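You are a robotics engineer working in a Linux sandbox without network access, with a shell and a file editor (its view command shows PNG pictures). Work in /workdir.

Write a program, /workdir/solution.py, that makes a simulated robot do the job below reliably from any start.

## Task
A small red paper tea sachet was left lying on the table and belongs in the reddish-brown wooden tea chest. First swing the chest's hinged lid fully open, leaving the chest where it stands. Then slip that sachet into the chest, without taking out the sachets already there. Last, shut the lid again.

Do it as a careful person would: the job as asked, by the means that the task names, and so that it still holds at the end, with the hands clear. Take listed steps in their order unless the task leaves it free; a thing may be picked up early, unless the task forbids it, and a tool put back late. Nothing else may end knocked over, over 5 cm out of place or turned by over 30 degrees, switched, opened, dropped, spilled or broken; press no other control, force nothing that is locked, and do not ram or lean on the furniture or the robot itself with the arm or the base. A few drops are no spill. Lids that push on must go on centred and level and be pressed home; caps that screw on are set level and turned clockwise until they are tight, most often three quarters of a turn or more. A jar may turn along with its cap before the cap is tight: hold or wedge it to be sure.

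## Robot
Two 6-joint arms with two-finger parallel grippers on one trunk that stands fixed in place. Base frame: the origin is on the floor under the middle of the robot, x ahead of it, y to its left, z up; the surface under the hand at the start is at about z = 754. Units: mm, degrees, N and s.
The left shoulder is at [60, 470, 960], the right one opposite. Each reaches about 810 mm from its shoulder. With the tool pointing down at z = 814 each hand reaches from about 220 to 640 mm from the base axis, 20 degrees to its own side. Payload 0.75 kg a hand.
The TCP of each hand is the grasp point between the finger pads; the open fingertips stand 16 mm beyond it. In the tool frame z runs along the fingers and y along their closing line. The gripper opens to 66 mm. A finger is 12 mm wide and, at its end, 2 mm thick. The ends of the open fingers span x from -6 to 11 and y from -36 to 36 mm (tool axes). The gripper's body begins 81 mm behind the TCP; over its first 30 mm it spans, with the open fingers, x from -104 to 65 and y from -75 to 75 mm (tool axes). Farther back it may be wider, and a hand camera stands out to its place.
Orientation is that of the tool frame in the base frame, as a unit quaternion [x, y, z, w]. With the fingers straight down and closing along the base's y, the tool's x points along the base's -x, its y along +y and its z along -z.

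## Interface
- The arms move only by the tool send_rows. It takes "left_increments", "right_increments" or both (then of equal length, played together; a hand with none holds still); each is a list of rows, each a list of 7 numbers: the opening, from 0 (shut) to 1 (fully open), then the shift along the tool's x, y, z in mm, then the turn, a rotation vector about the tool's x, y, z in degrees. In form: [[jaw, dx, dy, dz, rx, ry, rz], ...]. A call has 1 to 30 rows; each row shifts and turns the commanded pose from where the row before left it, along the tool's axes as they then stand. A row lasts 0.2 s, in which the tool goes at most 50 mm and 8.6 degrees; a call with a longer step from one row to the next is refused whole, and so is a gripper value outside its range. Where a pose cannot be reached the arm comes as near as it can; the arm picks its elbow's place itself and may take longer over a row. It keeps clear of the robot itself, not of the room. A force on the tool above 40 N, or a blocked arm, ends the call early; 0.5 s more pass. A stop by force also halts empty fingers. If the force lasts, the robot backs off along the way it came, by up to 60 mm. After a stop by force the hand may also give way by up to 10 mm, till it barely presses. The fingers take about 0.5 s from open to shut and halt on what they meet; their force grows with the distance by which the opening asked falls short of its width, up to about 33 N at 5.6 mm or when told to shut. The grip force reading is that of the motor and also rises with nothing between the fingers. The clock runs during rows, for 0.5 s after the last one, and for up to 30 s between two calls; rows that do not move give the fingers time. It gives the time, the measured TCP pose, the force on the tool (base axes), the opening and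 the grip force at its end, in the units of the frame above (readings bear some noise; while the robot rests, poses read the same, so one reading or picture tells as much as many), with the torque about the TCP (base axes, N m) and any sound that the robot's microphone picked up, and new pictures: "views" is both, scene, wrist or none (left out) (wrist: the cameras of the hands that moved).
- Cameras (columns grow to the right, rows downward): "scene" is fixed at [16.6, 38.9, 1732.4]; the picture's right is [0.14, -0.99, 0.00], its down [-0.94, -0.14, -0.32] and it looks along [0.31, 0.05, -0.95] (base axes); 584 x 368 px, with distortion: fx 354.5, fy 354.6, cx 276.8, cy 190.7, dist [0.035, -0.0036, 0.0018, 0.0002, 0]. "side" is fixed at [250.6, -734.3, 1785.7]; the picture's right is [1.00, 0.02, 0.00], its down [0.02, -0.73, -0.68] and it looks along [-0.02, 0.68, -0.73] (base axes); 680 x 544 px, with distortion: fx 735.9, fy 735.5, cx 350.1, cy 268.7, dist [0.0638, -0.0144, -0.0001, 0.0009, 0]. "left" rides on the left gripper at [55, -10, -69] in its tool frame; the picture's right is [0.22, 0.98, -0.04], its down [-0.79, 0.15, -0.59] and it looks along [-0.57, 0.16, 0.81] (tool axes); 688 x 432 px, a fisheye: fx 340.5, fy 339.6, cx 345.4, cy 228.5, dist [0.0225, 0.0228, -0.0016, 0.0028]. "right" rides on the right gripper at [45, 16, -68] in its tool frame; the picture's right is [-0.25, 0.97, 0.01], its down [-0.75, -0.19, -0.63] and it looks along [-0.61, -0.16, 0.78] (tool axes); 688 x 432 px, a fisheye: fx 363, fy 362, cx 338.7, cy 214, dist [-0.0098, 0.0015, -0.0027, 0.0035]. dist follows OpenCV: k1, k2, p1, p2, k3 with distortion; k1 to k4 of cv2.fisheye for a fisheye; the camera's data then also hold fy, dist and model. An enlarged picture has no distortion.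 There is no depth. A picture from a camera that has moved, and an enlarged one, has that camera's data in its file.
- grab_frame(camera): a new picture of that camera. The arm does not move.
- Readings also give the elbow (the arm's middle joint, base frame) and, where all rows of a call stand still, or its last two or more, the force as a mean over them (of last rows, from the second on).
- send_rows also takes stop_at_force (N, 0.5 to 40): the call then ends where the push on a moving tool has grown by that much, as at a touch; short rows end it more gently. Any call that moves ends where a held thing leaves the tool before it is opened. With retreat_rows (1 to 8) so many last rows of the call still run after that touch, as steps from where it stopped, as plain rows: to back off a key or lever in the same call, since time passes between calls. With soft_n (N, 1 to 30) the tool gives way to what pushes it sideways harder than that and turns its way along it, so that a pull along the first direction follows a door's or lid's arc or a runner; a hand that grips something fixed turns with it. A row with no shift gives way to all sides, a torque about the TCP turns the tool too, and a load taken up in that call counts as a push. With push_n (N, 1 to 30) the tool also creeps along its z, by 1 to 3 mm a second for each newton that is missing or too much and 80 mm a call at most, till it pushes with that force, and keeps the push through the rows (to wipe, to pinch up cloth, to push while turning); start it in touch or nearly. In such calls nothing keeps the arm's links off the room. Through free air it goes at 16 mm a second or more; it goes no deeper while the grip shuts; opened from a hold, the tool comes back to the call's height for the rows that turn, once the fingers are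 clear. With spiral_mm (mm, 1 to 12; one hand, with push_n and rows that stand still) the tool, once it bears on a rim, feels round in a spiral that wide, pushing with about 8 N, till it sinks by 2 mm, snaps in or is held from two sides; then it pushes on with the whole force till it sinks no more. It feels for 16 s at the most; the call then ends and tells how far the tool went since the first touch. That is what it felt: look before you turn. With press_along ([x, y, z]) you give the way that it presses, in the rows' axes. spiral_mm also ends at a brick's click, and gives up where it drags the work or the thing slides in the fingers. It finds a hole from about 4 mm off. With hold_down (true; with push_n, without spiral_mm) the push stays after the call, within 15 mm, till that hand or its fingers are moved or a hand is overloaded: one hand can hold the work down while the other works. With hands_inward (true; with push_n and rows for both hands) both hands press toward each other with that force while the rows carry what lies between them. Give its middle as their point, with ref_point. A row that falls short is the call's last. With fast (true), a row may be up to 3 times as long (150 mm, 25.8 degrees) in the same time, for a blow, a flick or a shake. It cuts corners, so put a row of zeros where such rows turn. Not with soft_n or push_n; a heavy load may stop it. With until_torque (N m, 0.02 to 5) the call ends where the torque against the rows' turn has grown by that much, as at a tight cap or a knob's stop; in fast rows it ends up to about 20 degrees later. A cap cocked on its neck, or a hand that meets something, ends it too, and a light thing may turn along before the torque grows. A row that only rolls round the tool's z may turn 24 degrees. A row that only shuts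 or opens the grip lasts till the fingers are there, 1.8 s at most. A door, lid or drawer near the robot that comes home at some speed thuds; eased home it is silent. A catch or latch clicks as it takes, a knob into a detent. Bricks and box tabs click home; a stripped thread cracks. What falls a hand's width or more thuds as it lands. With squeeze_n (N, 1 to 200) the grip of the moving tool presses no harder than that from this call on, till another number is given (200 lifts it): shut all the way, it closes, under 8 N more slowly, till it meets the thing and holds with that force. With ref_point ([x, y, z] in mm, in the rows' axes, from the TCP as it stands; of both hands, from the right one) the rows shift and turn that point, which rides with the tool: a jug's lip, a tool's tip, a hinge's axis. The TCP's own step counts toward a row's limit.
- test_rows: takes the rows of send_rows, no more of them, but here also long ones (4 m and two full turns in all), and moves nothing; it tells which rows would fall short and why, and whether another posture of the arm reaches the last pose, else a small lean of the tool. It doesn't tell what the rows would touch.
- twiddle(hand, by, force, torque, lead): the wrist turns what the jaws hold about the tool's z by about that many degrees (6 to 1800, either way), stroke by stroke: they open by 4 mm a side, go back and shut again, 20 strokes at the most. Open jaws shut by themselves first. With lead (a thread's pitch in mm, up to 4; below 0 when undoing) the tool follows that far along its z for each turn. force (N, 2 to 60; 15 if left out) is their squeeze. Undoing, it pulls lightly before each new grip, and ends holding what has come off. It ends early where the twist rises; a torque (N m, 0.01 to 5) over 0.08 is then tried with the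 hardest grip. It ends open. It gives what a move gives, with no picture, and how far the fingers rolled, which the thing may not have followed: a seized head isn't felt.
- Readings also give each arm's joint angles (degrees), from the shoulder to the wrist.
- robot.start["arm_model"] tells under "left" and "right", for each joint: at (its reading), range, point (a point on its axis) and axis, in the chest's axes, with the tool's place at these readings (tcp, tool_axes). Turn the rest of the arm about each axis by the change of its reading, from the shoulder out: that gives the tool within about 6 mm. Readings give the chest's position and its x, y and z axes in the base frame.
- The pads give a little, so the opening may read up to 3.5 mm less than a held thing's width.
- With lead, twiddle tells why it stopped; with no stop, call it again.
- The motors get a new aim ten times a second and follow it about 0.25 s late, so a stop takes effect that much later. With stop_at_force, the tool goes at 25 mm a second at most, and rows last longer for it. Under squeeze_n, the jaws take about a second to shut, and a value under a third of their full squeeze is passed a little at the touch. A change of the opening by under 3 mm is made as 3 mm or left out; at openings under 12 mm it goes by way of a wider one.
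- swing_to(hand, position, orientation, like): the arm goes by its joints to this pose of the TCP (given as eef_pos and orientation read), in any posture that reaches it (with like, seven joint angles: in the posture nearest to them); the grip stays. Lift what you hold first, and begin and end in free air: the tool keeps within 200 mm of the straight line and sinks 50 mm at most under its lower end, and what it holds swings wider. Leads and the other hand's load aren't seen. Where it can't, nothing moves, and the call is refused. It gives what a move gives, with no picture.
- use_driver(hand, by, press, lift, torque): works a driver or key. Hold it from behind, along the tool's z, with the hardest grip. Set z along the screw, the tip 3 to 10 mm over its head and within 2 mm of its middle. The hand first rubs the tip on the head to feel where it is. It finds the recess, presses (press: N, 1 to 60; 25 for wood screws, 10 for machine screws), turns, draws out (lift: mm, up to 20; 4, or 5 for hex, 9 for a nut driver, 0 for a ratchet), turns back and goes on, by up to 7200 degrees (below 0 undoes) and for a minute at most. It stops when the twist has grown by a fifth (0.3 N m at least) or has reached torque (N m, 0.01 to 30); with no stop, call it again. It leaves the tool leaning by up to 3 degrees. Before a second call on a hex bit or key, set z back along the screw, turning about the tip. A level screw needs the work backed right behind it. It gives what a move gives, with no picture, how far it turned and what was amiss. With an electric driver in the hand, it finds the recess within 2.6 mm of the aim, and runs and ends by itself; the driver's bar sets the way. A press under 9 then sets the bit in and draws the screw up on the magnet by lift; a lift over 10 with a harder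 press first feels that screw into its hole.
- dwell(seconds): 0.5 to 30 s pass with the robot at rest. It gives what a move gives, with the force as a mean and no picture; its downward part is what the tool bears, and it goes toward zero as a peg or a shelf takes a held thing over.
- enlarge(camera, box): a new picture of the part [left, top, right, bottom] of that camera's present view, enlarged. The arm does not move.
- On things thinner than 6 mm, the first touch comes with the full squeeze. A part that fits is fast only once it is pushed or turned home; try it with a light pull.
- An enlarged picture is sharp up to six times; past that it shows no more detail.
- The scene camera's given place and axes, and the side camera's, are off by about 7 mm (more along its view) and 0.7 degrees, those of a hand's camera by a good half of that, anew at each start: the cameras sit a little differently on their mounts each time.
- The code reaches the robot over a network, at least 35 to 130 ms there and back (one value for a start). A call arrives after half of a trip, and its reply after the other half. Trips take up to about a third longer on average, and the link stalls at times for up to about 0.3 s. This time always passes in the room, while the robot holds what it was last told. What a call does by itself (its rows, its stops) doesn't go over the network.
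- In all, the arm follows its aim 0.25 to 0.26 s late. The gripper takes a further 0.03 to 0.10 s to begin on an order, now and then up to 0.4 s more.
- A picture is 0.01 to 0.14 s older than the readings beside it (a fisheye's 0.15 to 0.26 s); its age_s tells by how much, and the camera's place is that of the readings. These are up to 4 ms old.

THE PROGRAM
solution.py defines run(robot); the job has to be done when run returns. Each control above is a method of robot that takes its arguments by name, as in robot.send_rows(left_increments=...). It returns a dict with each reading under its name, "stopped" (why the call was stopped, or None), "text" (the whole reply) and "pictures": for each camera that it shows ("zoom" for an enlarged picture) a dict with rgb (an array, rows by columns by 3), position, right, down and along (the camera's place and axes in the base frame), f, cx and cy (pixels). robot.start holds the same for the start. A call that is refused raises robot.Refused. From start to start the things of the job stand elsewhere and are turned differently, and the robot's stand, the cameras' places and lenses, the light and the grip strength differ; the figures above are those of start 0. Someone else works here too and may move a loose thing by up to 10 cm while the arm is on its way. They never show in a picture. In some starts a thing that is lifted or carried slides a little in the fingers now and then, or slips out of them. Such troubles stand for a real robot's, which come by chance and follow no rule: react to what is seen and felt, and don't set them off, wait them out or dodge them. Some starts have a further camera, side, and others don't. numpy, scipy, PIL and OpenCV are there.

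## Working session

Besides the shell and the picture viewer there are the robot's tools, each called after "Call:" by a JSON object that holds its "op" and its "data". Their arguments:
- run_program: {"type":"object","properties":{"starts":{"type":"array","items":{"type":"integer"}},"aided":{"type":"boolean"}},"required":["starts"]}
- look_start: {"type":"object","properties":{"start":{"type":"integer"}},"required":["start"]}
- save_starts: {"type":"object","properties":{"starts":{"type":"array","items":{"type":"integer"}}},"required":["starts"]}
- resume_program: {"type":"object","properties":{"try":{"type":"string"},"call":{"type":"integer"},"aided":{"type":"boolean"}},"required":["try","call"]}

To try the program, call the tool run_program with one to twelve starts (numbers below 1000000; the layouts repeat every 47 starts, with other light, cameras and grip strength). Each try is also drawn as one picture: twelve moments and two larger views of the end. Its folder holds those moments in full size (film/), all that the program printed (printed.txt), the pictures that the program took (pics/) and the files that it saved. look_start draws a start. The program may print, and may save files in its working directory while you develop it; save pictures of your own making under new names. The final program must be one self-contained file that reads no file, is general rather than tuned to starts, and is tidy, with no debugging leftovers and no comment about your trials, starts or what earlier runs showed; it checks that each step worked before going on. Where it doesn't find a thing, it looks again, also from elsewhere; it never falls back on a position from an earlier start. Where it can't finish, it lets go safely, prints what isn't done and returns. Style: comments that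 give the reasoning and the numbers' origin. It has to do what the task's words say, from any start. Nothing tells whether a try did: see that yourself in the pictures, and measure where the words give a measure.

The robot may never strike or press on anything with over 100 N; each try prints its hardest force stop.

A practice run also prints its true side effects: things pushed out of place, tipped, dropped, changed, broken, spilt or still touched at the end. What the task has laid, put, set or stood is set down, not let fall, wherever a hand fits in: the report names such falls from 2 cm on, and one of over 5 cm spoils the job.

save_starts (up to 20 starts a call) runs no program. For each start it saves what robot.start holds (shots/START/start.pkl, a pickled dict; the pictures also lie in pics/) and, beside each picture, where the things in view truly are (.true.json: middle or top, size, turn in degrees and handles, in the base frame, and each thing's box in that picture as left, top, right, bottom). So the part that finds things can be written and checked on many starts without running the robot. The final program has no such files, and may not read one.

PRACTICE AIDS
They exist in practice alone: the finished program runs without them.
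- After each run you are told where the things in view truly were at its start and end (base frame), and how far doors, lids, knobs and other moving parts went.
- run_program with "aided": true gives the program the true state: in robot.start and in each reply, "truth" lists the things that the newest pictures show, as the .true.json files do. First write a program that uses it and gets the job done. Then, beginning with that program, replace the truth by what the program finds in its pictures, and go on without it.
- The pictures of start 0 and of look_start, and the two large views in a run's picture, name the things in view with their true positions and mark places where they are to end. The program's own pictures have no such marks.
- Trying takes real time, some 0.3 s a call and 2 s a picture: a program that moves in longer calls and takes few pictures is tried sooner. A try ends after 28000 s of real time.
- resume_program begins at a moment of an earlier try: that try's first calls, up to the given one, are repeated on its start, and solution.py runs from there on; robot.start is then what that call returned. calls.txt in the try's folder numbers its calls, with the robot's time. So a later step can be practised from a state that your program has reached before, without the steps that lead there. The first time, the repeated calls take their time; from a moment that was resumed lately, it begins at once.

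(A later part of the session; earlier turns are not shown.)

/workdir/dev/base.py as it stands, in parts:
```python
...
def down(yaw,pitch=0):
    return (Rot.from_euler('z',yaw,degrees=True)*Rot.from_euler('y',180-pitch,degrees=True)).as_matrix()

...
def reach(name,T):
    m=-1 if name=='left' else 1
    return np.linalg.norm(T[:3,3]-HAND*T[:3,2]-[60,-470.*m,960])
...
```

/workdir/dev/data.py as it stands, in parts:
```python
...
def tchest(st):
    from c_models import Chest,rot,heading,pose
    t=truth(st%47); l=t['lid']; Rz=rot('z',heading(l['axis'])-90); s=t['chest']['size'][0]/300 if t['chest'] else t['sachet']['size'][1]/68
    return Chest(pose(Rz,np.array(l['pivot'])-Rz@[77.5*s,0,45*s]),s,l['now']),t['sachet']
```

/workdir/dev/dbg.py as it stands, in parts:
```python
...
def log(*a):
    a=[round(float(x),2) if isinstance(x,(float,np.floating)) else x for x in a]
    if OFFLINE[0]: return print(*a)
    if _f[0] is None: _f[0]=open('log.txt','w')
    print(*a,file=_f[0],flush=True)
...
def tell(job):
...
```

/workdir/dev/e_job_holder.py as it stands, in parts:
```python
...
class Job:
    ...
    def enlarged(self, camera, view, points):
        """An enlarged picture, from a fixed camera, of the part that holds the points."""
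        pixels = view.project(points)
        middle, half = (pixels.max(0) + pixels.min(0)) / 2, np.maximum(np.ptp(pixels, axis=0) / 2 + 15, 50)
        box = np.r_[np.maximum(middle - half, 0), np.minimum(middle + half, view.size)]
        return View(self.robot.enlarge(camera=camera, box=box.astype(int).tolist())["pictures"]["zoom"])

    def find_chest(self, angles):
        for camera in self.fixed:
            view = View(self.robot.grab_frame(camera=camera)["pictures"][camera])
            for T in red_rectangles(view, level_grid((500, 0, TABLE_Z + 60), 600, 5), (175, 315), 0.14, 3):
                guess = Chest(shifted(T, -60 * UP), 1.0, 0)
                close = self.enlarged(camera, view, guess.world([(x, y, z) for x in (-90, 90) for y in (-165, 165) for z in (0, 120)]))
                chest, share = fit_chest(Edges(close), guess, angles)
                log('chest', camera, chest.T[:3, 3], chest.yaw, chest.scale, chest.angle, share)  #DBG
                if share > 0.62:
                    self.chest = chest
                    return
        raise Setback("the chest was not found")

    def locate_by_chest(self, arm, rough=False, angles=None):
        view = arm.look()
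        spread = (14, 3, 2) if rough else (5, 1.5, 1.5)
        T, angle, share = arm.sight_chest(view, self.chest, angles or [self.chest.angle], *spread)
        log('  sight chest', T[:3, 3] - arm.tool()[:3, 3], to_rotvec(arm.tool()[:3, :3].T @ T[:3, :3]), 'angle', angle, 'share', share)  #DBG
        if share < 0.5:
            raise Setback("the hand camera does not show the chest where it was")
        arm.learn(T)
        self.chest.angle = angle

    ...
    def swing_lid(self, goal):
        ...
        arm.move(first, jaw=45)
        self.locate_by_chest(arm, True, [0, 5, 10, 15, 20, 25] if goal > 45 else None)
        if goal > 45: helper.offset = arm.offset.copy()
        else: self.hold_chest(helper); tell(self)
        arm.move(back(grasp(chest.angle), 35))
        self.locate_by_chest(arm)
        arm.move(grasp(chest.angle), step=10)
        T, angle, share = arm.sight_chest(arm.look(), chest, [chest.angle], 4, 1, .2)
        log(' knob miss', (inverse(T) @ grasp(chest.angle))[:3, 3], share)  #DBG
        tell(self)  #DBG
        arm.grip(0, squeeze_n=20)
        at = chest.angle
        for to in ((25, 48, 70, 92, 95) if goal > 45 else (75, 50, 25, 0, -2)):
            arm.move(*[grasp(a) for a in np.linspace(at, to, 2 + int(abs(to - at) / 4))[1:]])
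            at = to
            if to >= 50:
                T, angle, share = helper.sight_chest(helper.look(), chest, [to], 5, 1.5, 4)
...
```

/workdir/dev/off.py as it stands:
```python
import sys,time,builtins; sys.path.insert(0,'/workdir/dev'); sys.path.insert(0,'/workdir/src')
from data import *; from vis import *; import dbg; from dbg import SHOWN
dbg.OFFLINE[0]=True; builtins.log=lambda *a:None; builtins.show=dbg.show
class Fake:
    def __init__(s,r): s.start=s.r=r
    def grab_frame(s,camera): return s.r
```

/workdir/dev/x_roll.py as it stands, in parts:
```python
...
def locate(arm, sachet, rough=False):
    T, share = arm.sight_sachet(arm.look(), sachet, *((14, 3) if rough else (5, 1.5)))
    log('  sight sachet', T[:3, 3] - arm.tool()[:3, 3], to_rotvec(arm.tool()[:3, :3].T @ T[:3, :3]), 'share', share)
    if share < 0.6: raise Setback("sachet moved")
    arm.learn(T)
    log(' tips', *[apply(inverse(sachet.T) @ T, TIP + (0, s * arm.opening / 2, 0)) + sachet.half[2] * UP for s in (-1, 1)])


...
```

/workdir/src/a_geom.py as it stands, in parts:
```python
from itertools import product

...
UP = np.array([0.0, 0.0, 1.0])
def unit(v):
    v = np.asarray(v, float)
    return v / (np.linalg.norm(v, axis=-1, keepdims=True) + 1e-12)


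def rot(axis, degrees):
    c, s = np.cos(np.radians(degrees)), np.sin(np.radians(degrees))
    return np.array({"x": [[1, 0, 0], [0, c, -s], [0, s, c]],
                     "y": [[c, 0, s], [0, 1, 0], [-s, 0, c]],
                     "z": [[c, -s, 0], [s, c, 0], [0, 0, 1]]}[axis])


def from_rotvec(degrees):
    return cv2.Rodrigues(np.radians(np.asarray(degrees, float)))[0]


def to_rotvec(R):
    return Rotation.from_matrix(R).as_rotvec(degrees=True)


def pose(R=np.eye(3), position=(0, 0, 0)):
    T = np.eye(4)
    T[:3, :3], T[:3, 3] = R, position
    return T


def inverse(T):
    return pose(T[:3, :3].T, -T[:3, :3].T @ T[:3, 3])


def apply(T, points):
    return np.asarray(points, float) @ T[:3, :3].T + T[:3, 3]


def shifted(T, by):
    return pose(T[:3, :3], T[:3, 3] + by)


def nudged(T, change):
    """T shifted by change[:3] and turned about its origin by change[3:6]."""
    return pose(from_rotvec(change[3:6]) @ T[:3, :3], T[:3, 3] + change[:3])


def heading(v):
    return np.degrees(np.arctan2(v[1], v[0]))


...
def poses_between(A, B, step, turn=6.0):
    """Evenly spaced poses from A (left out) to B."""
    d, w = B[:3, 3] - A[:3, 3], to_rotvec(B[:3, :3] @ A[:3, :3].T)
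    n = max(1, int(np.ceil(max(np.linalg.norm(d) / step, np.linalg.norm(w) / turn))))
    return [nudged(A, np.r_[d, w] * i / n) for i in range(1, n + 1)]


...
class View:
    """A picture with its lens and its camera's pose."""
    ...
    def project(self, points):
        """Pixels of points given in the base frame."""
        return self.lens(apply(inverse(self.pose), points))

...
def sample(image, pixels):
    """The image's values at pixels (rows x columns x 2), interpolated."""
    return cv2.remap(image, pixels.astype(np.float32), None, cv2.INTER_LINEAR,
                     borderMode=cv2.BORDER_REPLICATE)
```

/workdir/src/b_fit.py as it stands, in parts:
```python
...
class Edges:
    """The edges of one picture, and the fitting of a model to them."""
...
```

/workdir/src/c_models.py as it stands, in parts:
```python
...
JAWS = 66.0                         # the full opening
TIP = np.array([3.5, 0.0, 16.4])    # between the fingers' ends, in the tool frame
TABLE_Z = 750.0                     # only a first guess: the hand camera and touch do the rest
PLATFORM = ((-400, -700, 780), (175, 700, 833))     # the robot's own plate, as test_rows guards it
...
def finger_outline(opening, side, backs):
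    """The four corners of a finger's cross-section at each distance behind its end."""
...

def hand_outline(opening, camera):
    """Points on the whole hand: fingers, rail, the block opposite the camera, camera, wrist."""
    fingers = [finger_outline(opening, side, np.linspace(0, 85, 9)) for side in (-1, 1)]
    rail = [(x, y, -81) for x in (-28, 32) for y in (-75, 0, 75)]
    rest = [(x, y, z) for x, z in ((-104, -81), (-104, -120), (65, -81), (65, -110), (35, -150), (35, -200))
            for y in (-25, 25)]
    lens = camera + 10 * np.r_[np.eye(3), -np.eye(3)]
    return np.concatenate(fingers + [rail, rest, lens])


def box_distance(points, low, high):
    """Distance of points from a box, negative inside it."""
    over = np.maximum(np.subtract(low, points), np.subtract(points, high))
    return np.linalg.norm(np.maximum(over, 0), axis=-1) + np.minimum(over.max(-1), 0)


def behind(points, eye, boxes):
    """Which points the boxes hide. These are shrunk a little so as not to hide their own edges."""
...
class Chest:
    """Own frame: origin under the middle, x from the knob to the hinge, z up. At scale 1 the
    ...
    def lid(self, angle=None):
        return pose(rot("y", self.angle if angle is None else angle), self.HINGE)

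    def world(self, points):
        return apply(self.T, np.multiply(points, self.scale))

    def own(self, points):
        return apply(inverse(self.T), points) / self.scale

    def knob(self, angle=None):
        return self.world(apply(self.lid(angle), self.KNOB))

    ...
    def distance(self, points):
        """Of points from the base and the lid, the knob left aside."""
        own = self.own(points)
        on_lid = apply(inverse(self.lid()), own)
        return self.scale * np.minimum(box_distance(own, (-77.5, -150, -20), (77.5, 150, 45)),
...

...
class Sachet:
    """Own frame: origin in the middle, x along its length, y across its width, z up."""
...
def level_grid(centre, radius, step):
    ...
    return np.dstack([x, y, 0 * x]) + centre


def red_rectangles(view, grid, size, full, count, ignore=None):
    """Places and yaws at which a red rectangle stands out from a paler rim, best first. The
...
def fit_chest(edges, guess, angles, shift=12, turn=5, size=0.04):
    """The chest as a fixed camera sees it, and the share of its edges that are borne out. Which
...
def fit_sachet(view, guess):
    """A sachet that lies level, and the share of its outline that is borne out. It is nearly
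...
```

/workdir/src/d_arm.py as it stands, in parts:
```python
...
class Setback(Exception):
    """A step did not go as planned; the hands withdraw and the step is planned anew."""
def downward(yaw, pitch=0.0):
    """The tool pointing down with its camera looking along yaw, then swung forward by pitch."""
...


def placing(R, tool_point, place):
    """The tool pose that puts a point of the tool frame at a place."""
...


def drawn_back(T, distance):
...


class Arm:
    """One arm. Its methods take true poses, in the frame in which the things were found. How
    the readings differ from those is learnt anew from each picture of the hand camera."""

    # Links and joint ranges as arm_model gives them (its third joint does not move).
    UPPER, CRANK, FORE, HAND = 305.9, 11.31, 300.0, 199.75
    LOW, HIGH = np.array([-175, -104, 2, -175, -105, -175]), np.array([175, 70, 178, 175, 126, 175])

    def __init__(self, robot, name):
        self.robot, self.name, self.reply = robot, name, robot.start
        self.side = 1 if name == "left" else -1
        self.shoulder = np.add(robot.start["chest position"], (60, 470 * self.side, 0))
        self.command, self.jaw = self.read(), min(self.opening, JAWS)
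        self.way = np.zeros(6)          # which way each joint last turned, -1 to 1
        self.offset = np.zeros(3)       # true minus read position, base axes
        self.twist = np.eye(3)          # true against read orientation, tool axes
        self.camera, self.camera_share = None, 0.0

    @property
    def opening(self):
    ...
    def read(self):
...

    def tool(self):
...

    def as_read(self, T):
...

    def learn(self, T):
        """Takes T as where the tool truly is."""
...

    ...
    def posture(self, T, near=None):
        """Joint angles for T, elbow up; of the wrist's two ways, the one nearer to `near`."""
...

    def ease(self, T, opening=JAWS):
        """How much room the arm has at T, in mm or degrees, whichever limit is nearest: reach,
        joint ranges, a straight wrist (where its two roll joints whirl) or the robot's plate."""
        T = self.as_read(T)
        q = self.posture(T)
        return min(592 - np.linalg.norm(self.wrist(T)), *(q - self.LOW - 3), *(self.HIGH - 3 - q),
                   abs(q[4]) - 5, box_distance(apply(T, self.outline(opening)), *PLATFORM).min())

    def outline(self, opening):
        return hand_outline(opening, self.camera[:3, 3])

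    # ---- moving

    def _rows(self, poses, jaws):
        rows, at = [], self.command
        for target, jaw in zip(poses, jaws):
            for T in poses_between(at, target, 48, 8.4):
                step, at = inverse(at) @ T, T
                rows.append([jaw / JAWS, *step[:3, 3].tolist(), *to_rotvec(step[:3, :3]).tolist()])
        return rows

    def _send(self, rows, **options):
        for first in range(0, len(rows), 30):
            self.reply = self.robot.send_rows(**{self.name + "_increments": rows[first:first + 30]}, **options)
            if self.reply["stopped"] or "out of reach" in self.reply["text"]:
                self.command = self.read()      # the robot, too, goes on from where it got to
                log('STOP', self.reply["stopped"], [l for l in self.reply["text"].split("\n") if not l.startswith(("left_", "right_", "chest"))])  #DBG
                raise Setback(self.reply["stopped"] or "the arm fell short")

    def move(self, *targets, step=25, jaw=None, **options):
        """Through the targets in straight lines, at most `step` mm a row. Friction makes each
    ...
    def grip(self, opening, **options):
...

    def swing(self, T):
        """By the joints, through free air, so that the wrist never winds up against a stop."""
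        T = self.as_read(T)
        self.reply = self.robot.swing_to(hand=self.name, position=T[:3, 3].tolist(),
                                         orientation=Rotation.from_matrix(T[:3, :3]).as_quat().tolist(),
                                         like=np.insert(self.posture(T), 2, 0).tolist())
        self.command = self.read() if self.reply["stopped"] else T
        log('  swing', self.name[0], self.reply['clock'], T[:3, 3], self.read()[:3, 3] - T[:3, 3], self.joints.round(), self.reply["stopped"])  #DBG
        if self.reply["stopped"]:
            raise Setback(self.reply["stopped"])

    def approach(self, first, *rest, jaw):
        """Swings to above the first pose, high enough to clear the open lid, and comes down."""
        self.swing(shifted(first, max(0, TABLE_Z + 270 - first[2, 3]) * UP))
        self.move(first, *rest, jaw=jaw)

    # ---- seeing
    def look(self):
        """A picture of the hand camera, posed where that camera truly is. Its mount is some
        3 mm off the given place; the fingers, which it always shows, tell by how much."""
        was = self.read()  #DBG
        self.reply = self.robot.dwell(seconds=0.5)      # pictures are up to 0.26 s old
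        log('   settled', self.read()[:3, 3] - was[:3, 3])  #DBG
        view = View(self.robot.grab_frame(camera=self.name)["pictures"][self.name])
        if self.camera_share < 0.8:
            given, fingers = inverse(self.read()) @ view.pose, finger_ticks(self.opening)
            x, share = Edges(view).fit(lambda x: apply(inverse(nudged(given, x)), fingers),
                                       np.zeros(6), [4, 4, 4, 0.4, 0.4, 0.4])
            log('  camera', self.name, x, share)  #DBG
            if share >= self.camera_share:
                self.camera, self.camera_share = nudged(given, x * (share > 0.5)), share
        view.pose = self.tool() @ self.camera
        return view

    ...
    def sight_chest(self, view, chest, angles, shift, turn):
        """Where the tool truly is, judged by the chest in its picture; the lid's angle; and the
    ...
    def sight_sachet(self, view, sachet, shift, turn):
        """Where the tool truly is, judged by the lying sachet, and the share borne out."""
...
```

```bash
cd /workdir && python3 - <<'E'
p='src/c_models.py'; s=open(p).read()
a=s.index('def hand_outline'); b=s.index('def box_distance')
s=s[:a]+'''@lru_cache
def hand_outline(opening):
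    """Points on the whole hand: fingers, their rail, the body with the camera, and the wrist."""
    fingers = [finger_outline(opening, side, np.linspace(0, 85, 9)) for side in (-1, 1)]
    rail = product((-28, 32), range(-75, 76, 25), [-81])
    body = product(np.linspace(-104, 65, 9), (-28, 0, 28), (-81, -115))
    camera = product((42, 62), (-25, 25), [-60])
    wrist = product([35], (-25, 25), (-150, -200))
    return np.concatenate(fingers + [[*rail, *body, *camera, *wrist]])


'''+s[b:]
open(p,'w').write(s)
p='src/a_geom.py'; s=open(p).read()
s=s.replace('from itertools import product','from functools import lru_cache\nfrom itertools import product')
open(p,'w').write(s)
p='src/d_arm.py'; s=open(p).read()
s=s.replace('self.outline(opening)','hand_outline(opening)').replace('''    def outline(self, opening):
        return hand_outline(opening, self.camera[:3, 3])

''','')
s=s.replace('''        """Swings to above the first pose, high enough to clear the open lid, and comes down."""
        self.swing(shifted(first, max(0, TABLE_Z + 270 - first[2, 3]) * UP))
        self.move(first, *rest, jaw=jaw)
''','''        """Like move, but a parked arm first swings to above the first pose."""
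        if self.parked:
            self.swing(aloft(first))
        self.move(first, *rest, jaw=jaw)

    def park(self):
        """Up and to its own side, out of the way of the other arm and of the fixed cameras."""
        if not self.parked:
            self.move(aloft(self.tool()), step=40, strict=False)
            self.swing(pose(downward(0), (270, 450 * self.side, 1080)))
            self.parked = True
''')
s=s.replace('''class Arm:
''','''def aloft(T):
    """T raised so far that a swing, which may sink by 50 mm, clears the open lid."""
    return shifted(T, max(0, TABLE_Z + 290 - T[2, 3]) * UP)


class Arm:
''')
s=s.replace('''        self.camera, self.camera_share = None, 0.0
''','''        self.camera, self.camera_share = None, 0.0
        self.parked = False
''')
s=s.replace('def _send(self, rows, **options):','def _send(self, rows, strict=True, **options):')
s=s.replace('''                raise Setback(self.reply["stopped"] or "the arm fell short")
''','''                if strict or self.reply["stopped"]:
                    raise Setback(self.reply["stopped"] or "the arm fell short")
                return
''')
s=s.replace('''        self.command = self.read() if self.reply["stopped"] else T
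''','''        self.command, self.parked = self.read() if self.reply["stopped"] else T, False
''')
open(p,'w').write(s)
E
cat > src/e_job.py <<'E'
from d_arm import *  #SRC
# ------------------------------------------------------------------ planning

def best_plan(arms, choices, room, cost):
    """Of all arms and choices, the one that best weighs room against cost: (room, arm, choice).
    A lack of room outweighs any cost; more than 15 mm or degrees of it gains nothing."""
    plans = [(room(arm, *choice), arm, choice) for choice in choices for arm in arms]
    return max(plans, key=lambda p: 10 * min(p[0], 0) + min(p[0], 6) + min(p[0], 15) / 3 - cost(*p[2]))


def best_way(arm, choices, way, cost, opening):
    """The choice for one arm, where way gives the poses that each choice has to reach."""
    plan = best_plan([arm], choices, lambda arm, *c: min(arm.ease(T, opening) for T in way(*c)), cost)
    'survey' in way.__qualname__ or log('plan', way.__qualname__[4:].split('.')[0], arm.name, plan[0], plan[2])  #DBG
    return plan[2]


# ------------------------------------------------------------------- the job

class Job:
    # The hinge is about as stiff as the chest's grip on the table. Past this angle the push on
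    # the lid is mostly level and would slide the chest, so there the other hand holds it down.
    HALF_OPEN = 45

    def __init__(self, robot):
        self.robot = robot
        self.arms = self.lid_arm, self.helper = Arm(robot, "left"), Arm(robot, "right")
        self.fixed = [name for name in ("scene", "side") if name in robot.start["pictures"]]
        self.chest = None
        self.slot = None        # y of the compartment that is to take the sachet
        self.carrier = None     # the arm that holds the sachet
        self.held = None        # the held sachet, in that arm's tool frame
        self.picked_at = None   # the tool pose at which it was taken up

    # ---- looking

    def picture(self, camera):
        return View(self.robot.grab_frame(camera=camera)["pictures"][camera])

    def enlarged(self, camera, view, points):
        """An enlarged picture, from a fixed camera, of the part that holds the points."""
        pixels = view.project(points)
        middle, half = (pixels.max(0) + pixels.min(0)) / 2, np.maximum(np.ptp(pixels, axis=0) / 2 + 15, 50)
        box = np.r_[np.maximum(middle - half, 0), np.minimum(middle + half, view.size)]
        return View(self.robot.enlarge(camera=camera, box=box.astype(int).tolist())["pictures"]["zoom"])

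    def park(self):
        for arm in self.arms:
            arm.park()

    def find_chest(self):
        """By the fixed cameras: where it was last seen, else wherever something looks like it."""
        self.park()
        known = [self.chest] if self.chest else []
        angles = [self.chest.angle, *range(0, 93, 13)] if known else (0, 7, 14, 21)
        for camera in self.fixed:
            view = self.picture(camera)
            likely = red_rectangles(view, level_grid((500, 0, TABLE_Z + 60), 600, 5), (175, 315), 0.14, 3)
            for guess in known + [Chest(shifted(T, -60 * UP), 1.0, 0) for T in likely]:
                corners = list(product((-90, 110), (-165, 165), (0, 200 if known else 120)))
                chest, share = fit_chest(Edges(self.enlarged(camera, view, guess.world(corners))), guess, angles)
                log('chest', camera, chest.T[:3, 3], chest.yaw, chest.scale, chest.angle, share)  #DBG
                if share > 0.62:
                    self.chest = chest
                    return
        raise Setback("the chest was not found")

    def locate_by_chest(self, arm, rough=False, angles=None):
        """Learns from the hand camera where the hand is against the chest, and the lid's angle."""
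        view = arm.look()
        T, angle, share = arm.sight_chest(view, self.chest, angles or [self.chest.angle],
                                          *((14, 3) if rough else (5, 1.5)))
        log('  sight chest', T[:3, 3] - arm.tool()[:3, 3], to_rotvec(arm.tool()[:3, :3].T @ T[:3, :3]), 'angle', angle, 'share', share)  #DBG
        if share < 0.5:
            raise Setback("the hand camera does not show the chest where it was")
        arm.learn(T)
        view.pose = T @ arm.camera
        self.chest.angle = np.clip(angle, 0, Chest.OPEN)
        return view

    def survey(self, angles):
        """Looks from where both base and lid are in view, which tells the angle to a degree."""
        def way(back, turn, pitch):
            place = self.chest.world((-back, -1.5 * turn, 170))
            return [placing(downward(self.chest.yaw + turn, pitch), TIP, place)]

        choice = best_way(self.lid_arm, product((115, 140), range(-45, 46, 15), (20, 30)), way,
                          lambda back, turn, pitch: abs(turn) / 15 + pitch / 10 - back / 25, JAWS)
        self.lid_arm.approach(*way(*choice), jaw=JAWS)
        view = self.locate_by_chest(self.lid_arm, True, list(angles))
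        log(' survey', self.chest.angle, self.lid_arm.offset); tell(self)  #DBG
        return view

    # ---- the lid

    def turn_by_knob(self, goal):
        """Pinches the knob, which then pivots between the pads, and leads it along its arc."""
        chest, arm, start = self.chest, self.lid_arm, self.chest.angle
        lifting = goal > start

        def pinch(angle, roll, pitch):
            # The knob's middle stands 12 mm off the lid. It is taken as deep between the fingers
            # as leaves their ends 3 mm clear of the wood.
            slant = np.radians(pitch + start)
            depth = min((9 - 2.8 * np.cos(slant)) / np.sin(slant), 12) if lifting else 11
            R = chest.T[:3, :3] @ rot("y", angle) @ rot("x", roll) @ downward(0, pitch + angle)
            return placing(R, (1.3 if lifting else 4, 0, TIP[2] - depth), chest.knob(angle))

        def way(*choice):
            return drawn_back(pinch(start, *choice), 50), pinch(start, *choice), pinch(goal, *choice)

        pitches = (30, 40, 20, 50) if lifting else (75, 65, 85, 55)
        choice = best_way(arm, product(range(-60, 61, 15), pitches), way,
                          lambda roll, pitch: abs(roll) / 15 + pitches.index(pitch) / 2, 45)
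        arm.move(way(*choice)[0], drawn_back(pinch(start, *choice), 25), jaw=45)
        self.locate_by_chest(arm)
        trim = np.zeros(3)
        for _ in range(3):
            target = pinch(chest.angle, *choice)
            arm.move(shifted(target, trim), step=10)
            trim += target[:3, 3] - arm.tool()[:3, 3]
            self.locate_by_chest(arm)
            miss = (inverse(arm.tool()) @ pinch(chest.angle, *choice))[:3, 3]
            log(' knob miss', miss); tell(self)  #DBG
            if np.all(np.abs(miss) < (3.5, 5, 3.5)):
                break
            arm.move(drawn_back(target, 25))    # the joints stick on short moves: take a new run-up
        else:
            raise Setback("the fingers did not get round the knob")
        arm.grip(0, squeeze_n=25)
        log(' gripped', arm.opening / chest.scale)  #DBG
        if arm.opening > 5:
            # The lead of 5 mm makes up for the arm's sag under the lid.
            arm.move(*[shifted(pinch(a, *choice), 5 * lifting * UP) for a in np.linspace(chest.angle, goal, 10)])
        arm.grip(45)
        arm.move(drawn_back(arm.tool(), 30))
        self.survey(np.linspace(goal, start, 7))

    def hold_chest(self):
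        """The helper lays its shut fingers across the rim of the side wall and presses down."""
        chest, arm = self.chest, self.helper
        if not arm.parked:
            return

        def way(place, beyond, turn, pitch):
            # The soft arm presses with some 15 N when sent 7 mm too deep. That is surer than
            # push_n, whose force reading holds as much friction.
            T = placing(downward(chest.yaw - turn * arm.side, pitch), (8.4 + beyond / 5, 0, TIP[2] - beyond),
                        chest.world((place, 144 * arm.side, 45)))
            return shifted(drawn_back(T, 60), 50 * UP), shifted(T, 25 * UP), T, shifted(T, 7 * (T[:3, 0] - UP))

        def plan():
            choices = product((-45, -58, -68), (12, 6, 0), range(30, 101, 10), (45, 55, 60, 65))
            return way(*best_way(arm, choices, way, lambda place, beyond, turn, pitch:
                                 -place / 8 - beyond + abs(turn - 70) / 15 + abs(pitch - 55) / 10, 0))

        far = plan()[0]
        arm.approach(shifted(drawn_back(far, 70), 40 * UP), far, jaw=45)
        self.locate_by_chest(arm, True)
        _, near, touching, pressing = plan()    # anew, now that the hand's error is known
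        arm.move(near, strict=False)
        self.locate_by_chest(arm)
        arm.grip(0, squeeze_n=20)
        arm.move(touching, pressing, step=8, strict=False)
        log(' held'); tell(self)  #DBG

    def let_chest_go(self):
        arm = self.helper
        if not arm.parked:
            T = arm.tool()
            arm.move(shifted(T, 25 * (UP - T[:3, 0])), shifted(drawn_back(T, 130), 100 * UP), strict=False)
            arm.park()
            log(' let go'); tell(self)  #DBG

    def against_lid(self, angle, outside, depth, y, R):
        """The pose in which the shut fingers, `depth` past the lid's front edge, touch the lid."""
        chest = self.chest
        fingers = np.concatenate([finger_outline(0, side, np.arange(80.0)) for side in (-1, 1)])
        on_lid = (fingers - TIP) @ R.T @ chest.T[:3, :3] @ rot("y", angle) / chest.scale
        along, across = on_lid[:, 0] + depth, on_lid[:, 2]
        if outside:
            z = 36 - across[along > 0].min()
        else:       # the rim of the lid's front wall or its ceiling, whichever comes first
            z = min(-across[abs(along - 3) < 3].max(initial=-99), 30 - across[along > 0].max())
        return placing(R, TIP, chest.world(apply(chest.lid(angle), (depth - 155, y, z))))

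    def push_open(self):
        """Pushes the half-open lid from inside. The first push ends well short of the stop and
        shows how far the lid trails the hand, so that the second does not shove the chest."""
        chest, arm, start = self.chest, self.lid_arm, self.chest.angle

        def touch(angle, y, turn, pitch):
            R = downward(chest.yaw + turn, np.interp(angle, (self.HALF_OPEN, Chest.OPEN), (55, pitch)))
            return self.against_lid(angle, False, np.interp(angle, (self.HALF_OPEN, 70), (30, 22)), y * arm.side, R)

        def way(*choice):
            return [drawn_back(touch(start - 10, *choice), 60)] + [touch(a, *choice) for a in (start - 10, 70, 100)]

        # Pushing on the helper's half of the lid turns the chest less.
        choice = best_way(arm, product(range(-40, 81, 30), range(-60, 61, 15), (25, 40, 55, 70)), way,
                          lambda y, turn, pitch: y / 20 + abs(turn) / 30 + pitch / 20, 0)
        arm.move(way(*choice)[0], jaw=0)
        goal = 78 if start < 70 else Chest.OPEN
        for _ in range(4):
            before = chest.angle
            arm.move(*[touch(a, *choice) for a in np.r_[np.arange(before - 10, goal, 4), goal]], jaw=0)
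            arm.move(touch(goal - 15, *choice))
            log(' to', goal)  #DBG
            self.survey(np.arange(min(goal, Chest.OPEN), before - 3, -6))
            if chest.angle > Chest.OPEN - 1:
                return
            if chest.angle < before + 1:
                if chest.angle > Chest.OPEN - 3:    # it goes no further: this is the stop
                    return
                break
            goal += min(Chest.OPEN + 1.5 - chest.angle, 24)
        raise Setback("the lid did not go fully open")

    def push_shut(self):
        """Eases the half-open lid down from above, and on by 4 degrees to press it home."""
        chest, arm, start = self.chest, self.lid_arm, self.chest.angle

        def touch(angle, y, turn, pitch):
            return self.against_lid(angle, True, 32, y * arm.side, downward(chest.yaw + turn, pitch))

        def way(*choice):
            first = touch(start + 8, *choice)
            over = shifted(first, 45 * UP)
            return [shifted(over, -80 * chest.T[:3, 0]), over, first, touch(start / 2, *choice), touch(-4, *choice)]

        # Beside the knob, and not slanting across it.
        choice = best_way(arm, product((-30, 30), range(-60, 61, 15), (35, 45, 55, 65)), way,
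                          lambda y, turn, pitch: 9 * (y * turn * arm.side > 0) + abs(turn) / 30 + pitch / 10, 0)
        angles = np.r_[np.arange(start + 8, 8, -4), np.arange(6.5, -5, -1.5)]
        arm.move(*way(*choice)[:2], *[touch(a, *choice) for a in angles], jaw=0)
        arm.move(shifted(arm.tool(), 40 * UP))
        self.survey(np.arange(0, start + 4, 7))

    def open_lid(self):
        first = self.chest is None
        self.find_chest()
        self.survey(range(0, 26 if first else 93, 5))
        if first:   # most of the offset is the fixed camera's, and so the same for both arms
            self.helper.offset = self.lid_arm.offset.copy()
        if self.chest.angle < self.HALF_OPEN - 8:
            self.turn_by_knob(self.HALF_OPEN + 2)
        if self.chest.angle < self.HALF_OPEN - 8:
            raise Setback("the lid did not come up with the knob")
        self.hold_chest()
        self.push_open()
        self.let_chest_go()
        self.slot = self.emptiest_slot(self.survey([Chest.OPEN]))

    def shut_lid(self):
        self.find_chest()
        self.survey(np.linspace(0, Chest.OPEN, 14))
        if self.chest.angle > self.HALF_OPEN + 15:
            self.hold_chest()
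            self.turn_by_knob(self.HALF_OPEN)
            self.let_chest_go()
        if self.chest.angle > self.HALF_OPEN + 15:
            raise Setback("the lid did not come down with the knob")
        self.push_shut()
        if self.chest.angle > 1.5:
            raise Setback("the lid is still ajar")

    # ---- the sachet

    def emptiest_slot(self, view):
        """Sachets are bright, so the compartment that is free shows darkest."""
        def brightness(y):
            pixels = view.project(self.chest.world(level_grid((-35, y, 40), 15, 3)))
            return np.median(sample(view.rgb, pixels).max(2))

        log(' slots', [brightness(y) for y in Chest.SLOTS])  #DBG
        return min(Chest.SLOTS, key=brightness)

    def find_sachet(self):
        chest = self.chest
        self.park()
        for camera in self.fixed:
            view = self.picture(camera)
            grid = level_grid((450, 0, TABLE_Z + 2.5), 450, 3)
            hidden = behind(chest.own(grid.reshape(-1, 3)), chest.own(view.pose[:3, 3]), [((-80, -153, 0), (80, 153, 50)), ((75, -153, 0), (122, 153, 203))])
            for T in red_rectangles(view, grid, Sachet.SIZE[:2] * chest.scale, 0.8, 3, hidden.reshape(grid.shape[:2])):
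                guess = Sachet(T, chest.scale)
                sachet, share = fit_sachet(self.enlarged(camera, view, guess.corners()), guess)
                log('sachet', camera, sachet.centre, sachet.yaw, 'w', sachet.scale * 60, chest.scale * 60, share)  #DBG
                if share > 0.78:
                    return sachet
        raise Setback("the sachet was not found")

    def locate_by_sachet(self, arm, sachet, rough=False):
        T, share = arm.sight_sachet(arm.look(), sachet, *((14, 3) if rough else (5, 1.5)))
        log('  sight sachet', T[:3, 3] - arm.tool()[:3, 3], to_rotvec(arm.tool()[:3, :3].T @ T[:3, :3]), 'share', share)  #DBG
        if share < 0.6:
            raise Setback("the sachet is no longer where it was")
        arm.learn(T)

    def come_down(self, arm, sachet, T, jaw):
        """Sets the fingers down at T, steering by the sachet. They are sent 4 mm too deep; the
        result is how much higher than T they came to rest."""
        arm.approach(shifted(T, 100 * UP), jaw=JAWS)
        self.locate_by_sachet(arm, sachet, True)
        arm.move(shifted(T, 22 * UP))
        self.locate_by_sachet(arm, sachet)
        if jaw != JAWS:
            arm.grip(jaw)
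        arm.move(shifted(T, -4 * UP), step=6)
        return arm.tool()[2, 3] - T[2, 3]

    def room(self, arm, poses, opening):
        return min(min(arm.ease(T, opening), self.chest.distance(apply(T, hand_outline(opening))).min())
                   for T in poses)

    @staticmethod
    def astride(sachet, flip, lean, side, roll, push, slide=0):
        """The open hand across the sachet's width with one fingertip on the table, `push` mm
        past that side's edge, and the other raised by the roll."""
        T = placing(rot("x", -roll * side) @ downward(0, lean), TIP + (5 * np.sign(lean), side * JAWS / 2, 0),
                    np.array([slide - 5 * np.sign(lean), side * (sachet.half[1] - push), -sachet.half[2]]))
        return sachet.T @ pose(rot("z", flip)) @ T

    def in_slot(self, held, slope):
        """The tool pose that leans the held sachet on the divider like the others, as deep as
        the fingers allow: they are too wide for the compartment and stay above its walls."""
        chest, R = self.chest, rot("y", -slope)
        middle = Chest.DIVIDER + (0, self.slot, 0) + R @ (34 - (Chest.DIVIDER[2] - Chest.FLOOR) / R[2, 0], 0, 5)
        T = pose(chest.T[:3, :3] @ R, chest.world(middle)) @ inverse(held.T)
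        lack = max(50 - chest.own(apply(T, TIP))[2], 2)
        return shifted(T, chest.T[:3, :3] @ R[:, 0] * lack * chest.scale / R[2, 0])

    def plan_slope(self, arm, held):
        def room(arm, slope):
            T = self.in_slot(held, slope)
            return min(arm.ease(T), apply(T, hand_outline(JAWS))[:, 2].min() - TABLE_Z - 15)

        return best_plan([arm], product((45, 52, 60, 68, 75)), room, lambda slope: abs(slope - 58) / 8)

    def plan_pick(self, sachet):
        """The same arm must also reach the compartment, holding the sachet as it took it."""
        @lru_cache
        def room_at_slot(arm, lean):
            held = Sachet(inverse(self.astride(sachet, 0, lean, 1, 0, -3, 12)) @ sachet.T, sachet.scale)
            return self.plan_slope(arm, held)[0]

        def room(arm, *choice):
            poses = [self.astride(sachet, *choice, *stage) for stage in ((10, -6), (0, 11), (0, 11, 12))]
            return min(self.room(arm, poses + [shifted(poses[0], 100 * UP)], JAWS), room_at_slot(arm, choice[1]))

        return best_plan(self.arms, product((0, 180), (-20, -10, 0, 10), (-1, 1)), room,
                         lambda flip, lean, side: abs(lean) / 6)

    def slide_sachet(self, sachet):
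        """Where the hand would not fit round the sachet, two fingertips pressed on top of it
        slide and turn it to where it will. Shifts are either too short to take it off the table,
        or lead to the free ground before the chest."""
        chest = self.chest
        y = chest.own(sachet.centre)[1]
        shifts = ([np.zeros(3)] + [20 * rot("z", a)[:, 0] for a in range(0, 360, 45)]
                  + [(chest.world((-160, to, 2.5)) - sachet.centre) * part for to in (y, -70) for part in (0.3, 0.6, 1)])
        goals = sorted(product(shifts, range(-75, 76, 25)), key=lambda g: np.linalg.norm(g[0]) + abs(g[1]))
        for shift, turn in goals:
            course = [nudged(sachet.T, np.r_[shift, 0, 0, turn] * part) for part in np.linspace(0, 1, 5)]
            if (min(chest.distance(Sachet(T, sachet.scale).corners()).min() for T in course[1:]) < 3
                    or self.plan_pick(Sachet(course[-1], sachet.scale))[0] < 12):
                continue

            def way(yaw, pitch):
                on_top = placing(downward(yaw, pitch), TIP + (5 * np.sign(pitch), 0, 0), sachet.half * UP)
                return [T @ on_top for T in course]

            room, arm, choice = best_plan(self.arms, product(range(0, 360, 30), (0, 20, -20)),
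                                          lambda arm, *c: self.room(arm, way(*c), 30), lambda yaw, pitch: abs(pitch) / 10)
            if room > 3:
                log('plan slide', arm.name, room, choice, shift, turn)  #DBG
                poses = way(*choice)
                high = self.come_down(arm, sachet, poses[0], 30)
                log(' down', high); tell(self)  #DBG
                arm.move(*[shifted(T, (high - 2.5) * UP) for T in poses[1:]], step=8)
                arm.move(shifted(arm.tool(), 30 * UP))
                log(' slid'); tell(self)  #DBG
                return True
        return False

    def see_held(self):
        """Checks that the sachet is in the fingers, and learns how it sits there."""
        arm = self.carrier
        view = arm.look()
        expected = Sachet(arm.tool() @ self.held.T, self.held.scale)
        T, share = arm.sight_sachet(view, expected, 5, 4)
        log(' HELD', (inverse(T) @ expected.T)[:3, 3], to_rotvec(T[:3, :3].T @ arm.tool()[:3, :3]), share, arm.opening); tell(self)  #DBG
        if arm.opening < 2 * self.held.half[1] - 9:
            self.carrier = None
            raise Setback("the sachet is not in the fingers")
        if share > 0.55:
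            self.held = Sachet(inverse(T) @ expected.T, self.held.scale)

    def pick(self, sachet, arm, choice):
        """The jaws may be only a millimetre wider than the sachet. So one finger is set down
        beside it and keeps nudging it along while the hand rolls upright: the other finger then
        comes down just beyond the far edge."""
        def astride(*stage):
            return self.astride(sachet, *choice, *stage)

        high = self.come_down(arm, sachet, astride(10, -6), JAWS)
        arm.move(*[shifted(astride(9 - k, 2 + k), high * UP) for k in np.linspace(0, 9, 8)], step=3)
        # Held off its middle, it later reaches down to the compartment's floor.
        arm.move(shifted(astride(0, 11, 14), (high - 1.5) * UP), step=4)
        log(' astride', high, arm.tool()[2, 3] - astride(0, 11)[2, 3] - high)  #DBG
        if arm.tool()[2, 3] - astride(0, 11)[2, 3] - high > 3.5:
            raise Setback("a finger came down on the sachet")
        arm.grip(0, squeeze_n=SQUEEZE)
        self.carrier, self.picked_at = arm, arm.tool()
        centred = astride(0, sachet.half[1] - JAWS / 2, 11)
        self.held = Sachet(inverse(centred) @ sachet.T @ pose(rot("z", choice[0])), sachet.scale)
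        arm.move(shifted(arm.tool(), 18 * UP), step=8)
        self.see_held()

    def place(self):
        arm, chest = self.carrier, self.chest
        room, _, (slope,) = self.plan_slope(arm, self.held)
        log('plan place', room, slope)  #DBG
        above = shifted(self.in_slot(self.held, slope), 65 * UP)
        before = shifted(above, -70 * chest.T[:3, 0] + 20 * UP)
        arm.move(shifted(arm.tool(), (before[2, 3] - arm.tool()[2, 3]) * UP))
        arm.move(*arm.by_joints(before))
        self.see_held()
        self.locate_by_chest(arm, True)
        arm.move(above)
        self.see_held()
        self.locate_by_chest(arm)
        target = self.in_slot(self.held, slope)
        arm.move(shifted(target, 45 * UP), target, step=8)
        log(' placed', arm.tool()[:3, 3] - target[:3, 3]); tell(self); arm.look()  #DBG
        arm.grip(JAWS)
        self.carrier = None
        arm.move(drawn_back(arm.tool(), 25), step=8)
        arm.move(shifted(drawn_back(arm.tool(), 30), 60 * UP))
        arm.look()  #DBG

    def stow_sachet(self):
        self.find_chest()
        if not self.carrier:
            for slides in range(5):
                sachet = self.find_sachet()
                room, arm, choice = self.plan_pick(sachet)
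                log('plan pick', arm.name, room, choice)  #DBG
                if room >= 6 or slides == 4 or not self.slide_sachet(sachet):
                    break
            if room < -3:
                raise Setback("no hand can get round the sachet")
            self.pick(sachet, arm, choice)
        self.place()
        self.park()

    # ---- setbacks

    def withdraw(self):
        """Lets go of the knob and the chest, and backs the hands out the way their fingers point."""
        for arm in self.arms:
            if not arm.parked:
                try:
                    if arm is not self.carrier and arm.jaw == 0 and arm.opening > 3:
                        arm.grip(JAWS)
                    arm.move(shifted(drawn_back(arm.tool(), 70), 15 * UP), strict=False)
                    arm.park()
                except (Setback, self.robot.Refused) as trouble:
                    print(f"The {arm.name} hand could not withdraw: {trouble}")


SQUEEZE = 8
def run(robot):
    job = Job(robot)
    steps = [("open the lid", job.open_lid, 3), ("put the sachet into the chest", job.stow_sachet, 5),
             ("shut the lid", job.shut_lid, 3)]
    job.park()
    for arm in job.arms:
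        arm.look()
    for number, (name, step, tries) in enumerate(steps):
        for _ in range(tries):
            try:
                step()
                break
            except (Setback, robot.Refused) as trouble:
                print(f"Setback while trying to {name}: {trouble}")
                log('SETBACK', trouble)  #DBG
                job.withdraw()
        else:
            print("Not done:", "; ".join(name for name, _, _ in steps[number:]))
            return
    job.park()
    print("Done: the sachet is in the chest and the lid is shut.")
E
python3 - <<'E'
p='/workdir/src/d_arm.py'; s=open(p).read()
s=s.replace('''    # ---- moving
''','''    def by_joints(self, target):
        """Poses along the straight line to the target, turning the way that keeps the wrist's
        last joint off its stop (which need not be the shorter way round)."""
        start = self.tool()
        turn = heading(target[:3, 1]) - heading(start[:3, 1])
        ways = []
        for yaw in (turn % 360, turn % 360 - 360):
            tilt = to_rotvec(rot("z", -yaw) @ target[:3, :3] @ start[:3, :3].T)
            poses = [pose(rot("z", yaw * k) @ from_rotvec(tilt * k * k) @ start[:3, :3],
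                          start[:3, 3] + (target[:3, 3] - start[:3, 3]) * k) for k in np.linspace(0, 1, 20)]
            ways.append((min(self.ease(T) for T in poses) - abs(yaw) / 30, poses))
        log('  ways', turn % 360, [w[0] for w in ways])  #DBG
        return max(ways, key=lambda w: w[0])[1]

    # ---- moving
''')
open(p,'w').write(s)
E
cat > dev/t_plan.py <<'E'
from off import *; import e_job; from e_job import *
o=[]; builtins.log=lambda *a: a[0].startswith(('plan','  ways')) and o.append(' '.join(str(np.round(x).astype(int).tolist()) if not isinstance(x,str) else x[:6] for x in a[1:]).replace(', ',',')); builtins.tell=lambda j:0
def mv(self,*T,**k):
    at=self.tool()
    for t in T:
        for P in poses_between(at,t,15):
            e=self.ease(P,0)
            if e<-3 and abs(self.posture(P)[4])>2: bad.append((self.name[0],sys._getframe(1).f_code.co_name,round(e)))
        at=t
    self.T=T[-1]
def sw(self,T):
    e=self.ease(T,0)
    if e<-3: bad.append((self.name[0],'swing '+sys._getframe(2).f_code.co_name,round(e),tuple(self.posture(T).round().tolist())))
    self.T=T; self.parked=False
Arm.move=mv; Arm.swing=sw; Arm.grip=lambda *a,**k:None; Arm.tool=lambda s:s.T; Arm.look=lambda s:None
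Job.locate_by_chest=Job.locate_by_sachet=Job.see_held=lambda *a,**k:None
sv=Job.survey
def survey(self,angles): self.chest.angle=list(angles)[0]; sv(self,angles)
Job.survey=survey
for st in map(int,sys.argv[1:]) if sys.argv[1:] else range(47):
    j=Job(Fake(start(st))); j.chest,ts=tchest(st); j.chest.T[2,3]=750; o.clear(); t0=time.time(); bad=[]; j.slot=-109
    for a in j.arms: a.T=a.read()
    sa=Sachet(pose(rot('z',ts['yaw']+90),ts['centre'][:2]+[752.5]),j.chest.scale)
    j.park(); j.survey([j.chest.angle]); j.turn_by_knob(47); j.hold_chest(); j.push_open(); j.let_chest_go(); j.park(); n=len(o)
    room,arm,ch=j.plan_pick(sa)
    if room<6: j.slide_sachet(sa) or o.append('NOSLIDE')
    else: o.append(f'{arm.name} {room:.0f} {ch}'); j.pick(sa,arm,ch); j.place()
    m=len(o); j.park(); j.survey([92]); j.hold_chest(); j.turn_by_knob(50); j.let_chest_go(); j.push_shut(); j.park()
    w={}
    for b in bad: w[b[:2]]=min(w.get(b[:2],(0,)),b[2:])
    print(st,*o[n:m],sep='|',end=' '); print(w or '',round(time.time()-t0))
E
cd dev; nproc; (python3 t_plan.py $(seq 0 15) > /tmp/p1 & python3 t_plan.py $(seq 16 31) > /tmp/p2 & python3 t_plan.py $(seq 32 46) > /tmp/p3; wait); cat /tmp/p[123]
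```

```text
2
0|right 15 [330,0] [20,0,0] 0  2
1|left 15 (0, 0, -1)|21 60|310 [-15,34] {('l', 'swing come_down'): (-20, (62.0, 52.0, 11.0, 6.0, 125.0, 122.0)), ('l', 'approach'): (-14,)} 1
2|left 23 [0,0] [-14,-14,0] 0  2
3|left 8 (180, 0, -1)|12 60|182 [3,-46]  1
4|left 22 (0, 0, 1)|22 60|214 [11,-11]  1
5|right 24 (180, 0, -1)|24 60|16 [31,-19]  1
6|right 13 (0, 0, -1)|13 60|201 [-13,17]  1
7|left 6 [30,-20] [0,0,0] 75 {('l', 'swing come_down'): (-33, (68.0, 53.0, 11.0, 8.0, 134.0, 21.0)), ('l', 'approach'): (-27,)} 4
8|left 21 (0, 0, -1)|21 60|330 [-16,35]  1
9|right 16 [30,20] [-20,0,0] 25 {('r', 'swing come_down'): (-7, (54.0, 43.0, 29.0, -14.0, 93.0, 44.0))} 3
10|right 21 (0, 0, -1)|21 60|165 [-10,5]  1
11|left 18 [90,-20] [20,0,0] -50  3
12|right 13 (0, 0, -1)|13 60|286 [-60,25]  1
13|right 20 (0, 0, 1)|20 60|3 [33,-14]  1
14|right 20 [0,0] [-20,0,0] -25  2
15|right 17 (180, -20, 1)|23 60|30 [33,-15]  1
16|right 9 (0, 0, -1)|8 52|258 [-12,3]  1
17|left 16 (180, -10, -1)|30 60|31 [36,-11] {('r', 'park'): (-14,)} 1
18|right 11 (180, 0, -1)|22 60|313 [-47,17] {('r', 'swing come_down'): (-12, (59.0, 46.0, 21.0, 11.0, 111.0, 8.0)), ('r', 'approach'): (-5,)} 1
19|right 12 (0, 0, 1)|14 60|192 [-37,9]  1
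20|left 17 (0, 0, -1)|17 60|330 [-14,30]  1
21|right 11 (0, 0, -1)|11 60|74 [10,-24] {('l', 'swing survey'): (-10, (56.0, 46.0, 24.0, -16.0, 97.0, 47.0)), ('l', 'approach'): (-4,), ('l', 'turn_by_knob'): (-6,), ('l', 'park'): (-10,)} 1
22|right 10 (0, 0, -1)|10 60|194 [-19,10]  1
23|left 22 [60,20] [0,0,0] 50  3
24|left 15 (180, 0, 1)|16 60|322 [-18,24] {('r', 'park'): (-11,)} 1
25|right 11 [180,0] [-40,18,0] 0 {('r', 'swing come_down'): (-36, (55.0, 52.0, 11.0, 0.0, 116.0, -152.0)), ('r', 'approach'): (-30,), ('r', 'park'): (-31,)} 2
26|left 9 (0, 0, -1)|20 60|163 [2,-11] {('r', 'swing hold_chest'): (-3, (50.0, 1.0, 116.0, -31.0, -2.0, 30.0))} 1
27|right 22 (0, 0, -1)|22 60|335 [-16,13]  1
28|left 12 (0, -20, -1)|31 60|335 [-8,44]  1
29|left 20 [0,0] [-12,-1,0] 25 {('r', 'park'): (-5,)} 2
30|right 17 (0, 0, -1)|21 60|220 [-14,27] {('r', 'swing come_down'): (-4, (59.0, 41.0, 32.0, 5.0, 116.0, -64.0))} 1
31|right 21 [0,0] [-20,0,0] 0  1
32|left 19 (0, 0, -1)|19 60|174 [8,-13]  1
33|left 20 [120,0] [-20,0,0] -50  3
34|left 23 (0, 0, -1)|23 60|312 [-14,36]  1
35|right 15 [0,-20] [-13,29,0] 0 {('r', 'park'): (-12,)} 2
36|left 21 (0, 0, -1)|21 60|354 [-13,40]  1
37|right 20 (0, 0, -1)|20 60|302 [-18,33]  1
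38|right 19 (0, 0, -1)|19 60|4 [33,-12]  1
39|left 7 (180, 10, -1)|8 52|51 [0,-131] {('l', 'swing come_down'): (-44, (61.0, 53.0, 11.0, -13.0, 108.0, 10.0)), ('l', 'approach'): (-38,)} 1
40|right 15 (180, 0, 1)|16 60|161 [-14,11]  1
41|left 24 (0, 0, -1)|24 60|3 [42,-14]  1
42|right 14 [150,-20] [0,0,0] -50 {('r', 'swing come_down'): (-13, (66.0, 50.0, 16.0, 15.0, 129.0, 43.0)), ('r', 'approach'): (-7,)} 3
43|right 14 (0, 0, 1)|14 60|203 [-32,3]  1
44|left 11 (180, 0, 1)|21 60|74 [9,-21] {('l', 'swing come_down'): (-28, (60.0, 52.0, 11.0, 11.0, 117.0, -2.0)), ('l', 'approach'): (-21,)} 1
45|left 14 (0, 0, -1)|14 52|197 [21,-12] {('r', 'park'): (-6,)} 1
46|right 8 (0, 0, 1)|21 60|252 [-17,28]  1
```

```bash
cd /workdir && python3 - <<'E'
p='src/d_arm.py'; s=open(p).read()
a=s.index('def aloft(T)'); b=s.index('class Arm:'); s=s[:a]+s[b:]
a=s.index('    def ease(self'); b=s.index('    # ---- moving')
s=s[:a]+'''    def ease(self, T, opening=JAWS, near=None):
        """How much room the arm has at T, in mm or degrees, whichever limit is nearest: reach,
        joint ranges, a straight wrist (where its two roll joints whirl) or the robot's plate.
        The last 14 mm of reach are left out: there friction alone reads as a 40 N force."""
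        T = self.as_read(T)
        q, spare = self.posture(T, near), (3, 3, 3, 8, 3, 12)
        return min(592 - np.linalg.norm(self.wrist(T)), *(q - self.LOW - spare), *(self.HIGH - spare - q),
                   abs(q[4]) - 5, box_distance(apply(T, hand_outline(opening)), *PLATFORM).min())

    def ease_along(self, poses, opening):
        """The least ease on a way through the poses, with the wrist winding on as it really will.
        The approach to the first pose may be tighter, since it need not be exact."""
        at, q = (poses[0], None) if self.parked else (self.tool(), self.joints)
        least = np.inf
        for target in poses:
            steps = poses_between(at, target, 60, 10)
            for T in steps:
                q = self.posture(self.as_read(T), q)
                least = min(least, self.ease(T, opening, q) + 5 * (target is poses[0] and T is not steps[-1]))
            at = target
        return least

    def aloft(self, T):
        """T raised so far that a swing, which may sink by 50 mm, clears the open lid, and drawn
        toward the shoulder till it is within reach."""
        T = shifted(T, max(0, TABLE_Z + 290 - T[2, 3]) * UP)
        inward = -unit(self.wrist(T) * (1, 1, 0))
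        return max((shifted(T, inward * far) for far in range(0, 181, 20)), key=lambda T: min(self.ease(T), 10))

'''+s[b:]
s=s.replace('self.swing(aloft(first))','self.swing(self.aloft(first))').replace('self.move(aloft(self.tool())','self.move(self.aloft(self.tool())')
open(p,'w').write(s)
p='src/e_job.py'; s=open(p).read()
s=s.replace("min(arm.ease(T, opening) for T in way(*c)), cost)","arm.ease_along(way(*c), opening), cost)")
a=s.index('    def plan_slope'); b=s.index('    def plan_pick')
s=s[:a]+s[b:]
s=s.replace('''            return self.plan_slope(arm, held)[0]
''','''            return max(min(arm.ease(T), above_table(T)) for T in (self.in_slot(held, s) for s in self.SLOPES))
''')
s=s.replace('''    HALF_OPEN = 45
''','''    HALF_OPEN = 45
    SLOPES = (58, 51, 65, 44, 72)   # at which the sachet may be stood; the others lean at 58 degrees
''')
s=s.replace('''# ------------------------------------------------------------------- the job
''','''def above_table(T):
    """Room under the hand, less 15 mm for things that lie on the table."""
    return apply(T, hand_outline(JAWS))[:, 2].min() - TABLE_Z - 15


def carrying(A, B, sense):
    """Poses from A to B that turn about the upright in the given sense and tilt only late. The
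    shorter way round may run the wrist into its stop."""
    yaw = (heading(B[:3, 1]) - heading(A[:3, 1])) % (360 * sense)
    tilt = to_rotvec(rot("z", -yaw) @ B[:3, :3] @ A[:3, :3].T)
    return [pose(rot("z", yaw * k) @ from_rotvec(tilt * k * k) @ A[:3, :3], A[:3, 3] * (1 - k) + B[:3, 3] * k)
            for k in np.linspace(0.1, 1, 10)]


# ------------------------------------------------------------------- the job
''')
a=s.index('        room, _, (slope,) = self.plan_slope'); b=s.index('        self.see_held()\n        self.locate_by_chest(arm, True)')
s=s[:a]+'''
        def way(slope, sense):
            target = self.in_slot(self.held, slope)
            before = shifted(target, 85 * UP - 70 * chest.T[:3, 0])
            raised = shifted(arm.tool(), (before[2, 3] - arm.tool()[2, 3]) * UP)
            return raised, *carrying(raised, before, sense), shifted(target, 65 * UP), target

        slope, sense = best_way(arm, [(s, sense) for s in self.SLOPES for sense in (-1, 1)
                                      if s == min(self.SLOPES) or above_table(self.in_slot(self.held, s)) > 0],
                                way, lambda slope, sense: self.SLOPES.index(slope) / 2, JAWS)
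        *there, above, _ = way(slope, sense)
        arm.move(*there)
'''+s[b:]
open(p,'w').write(s)
E
cd dev; (python3 t_plan.py $(seq 0 23) > /tmp/p1 & python3 t_plan.py $(seq 24 46) > /tmp/p2; wait); cat /tmp/p[12] | grep -E "\{|\|(left|right) (-[0-9]+|[0-5]) "
```

```text
21|right 16 (0, 0, -1)|place right 15 [44,1] {('l', 'turn_by_knob'): (-15,)} 2
```

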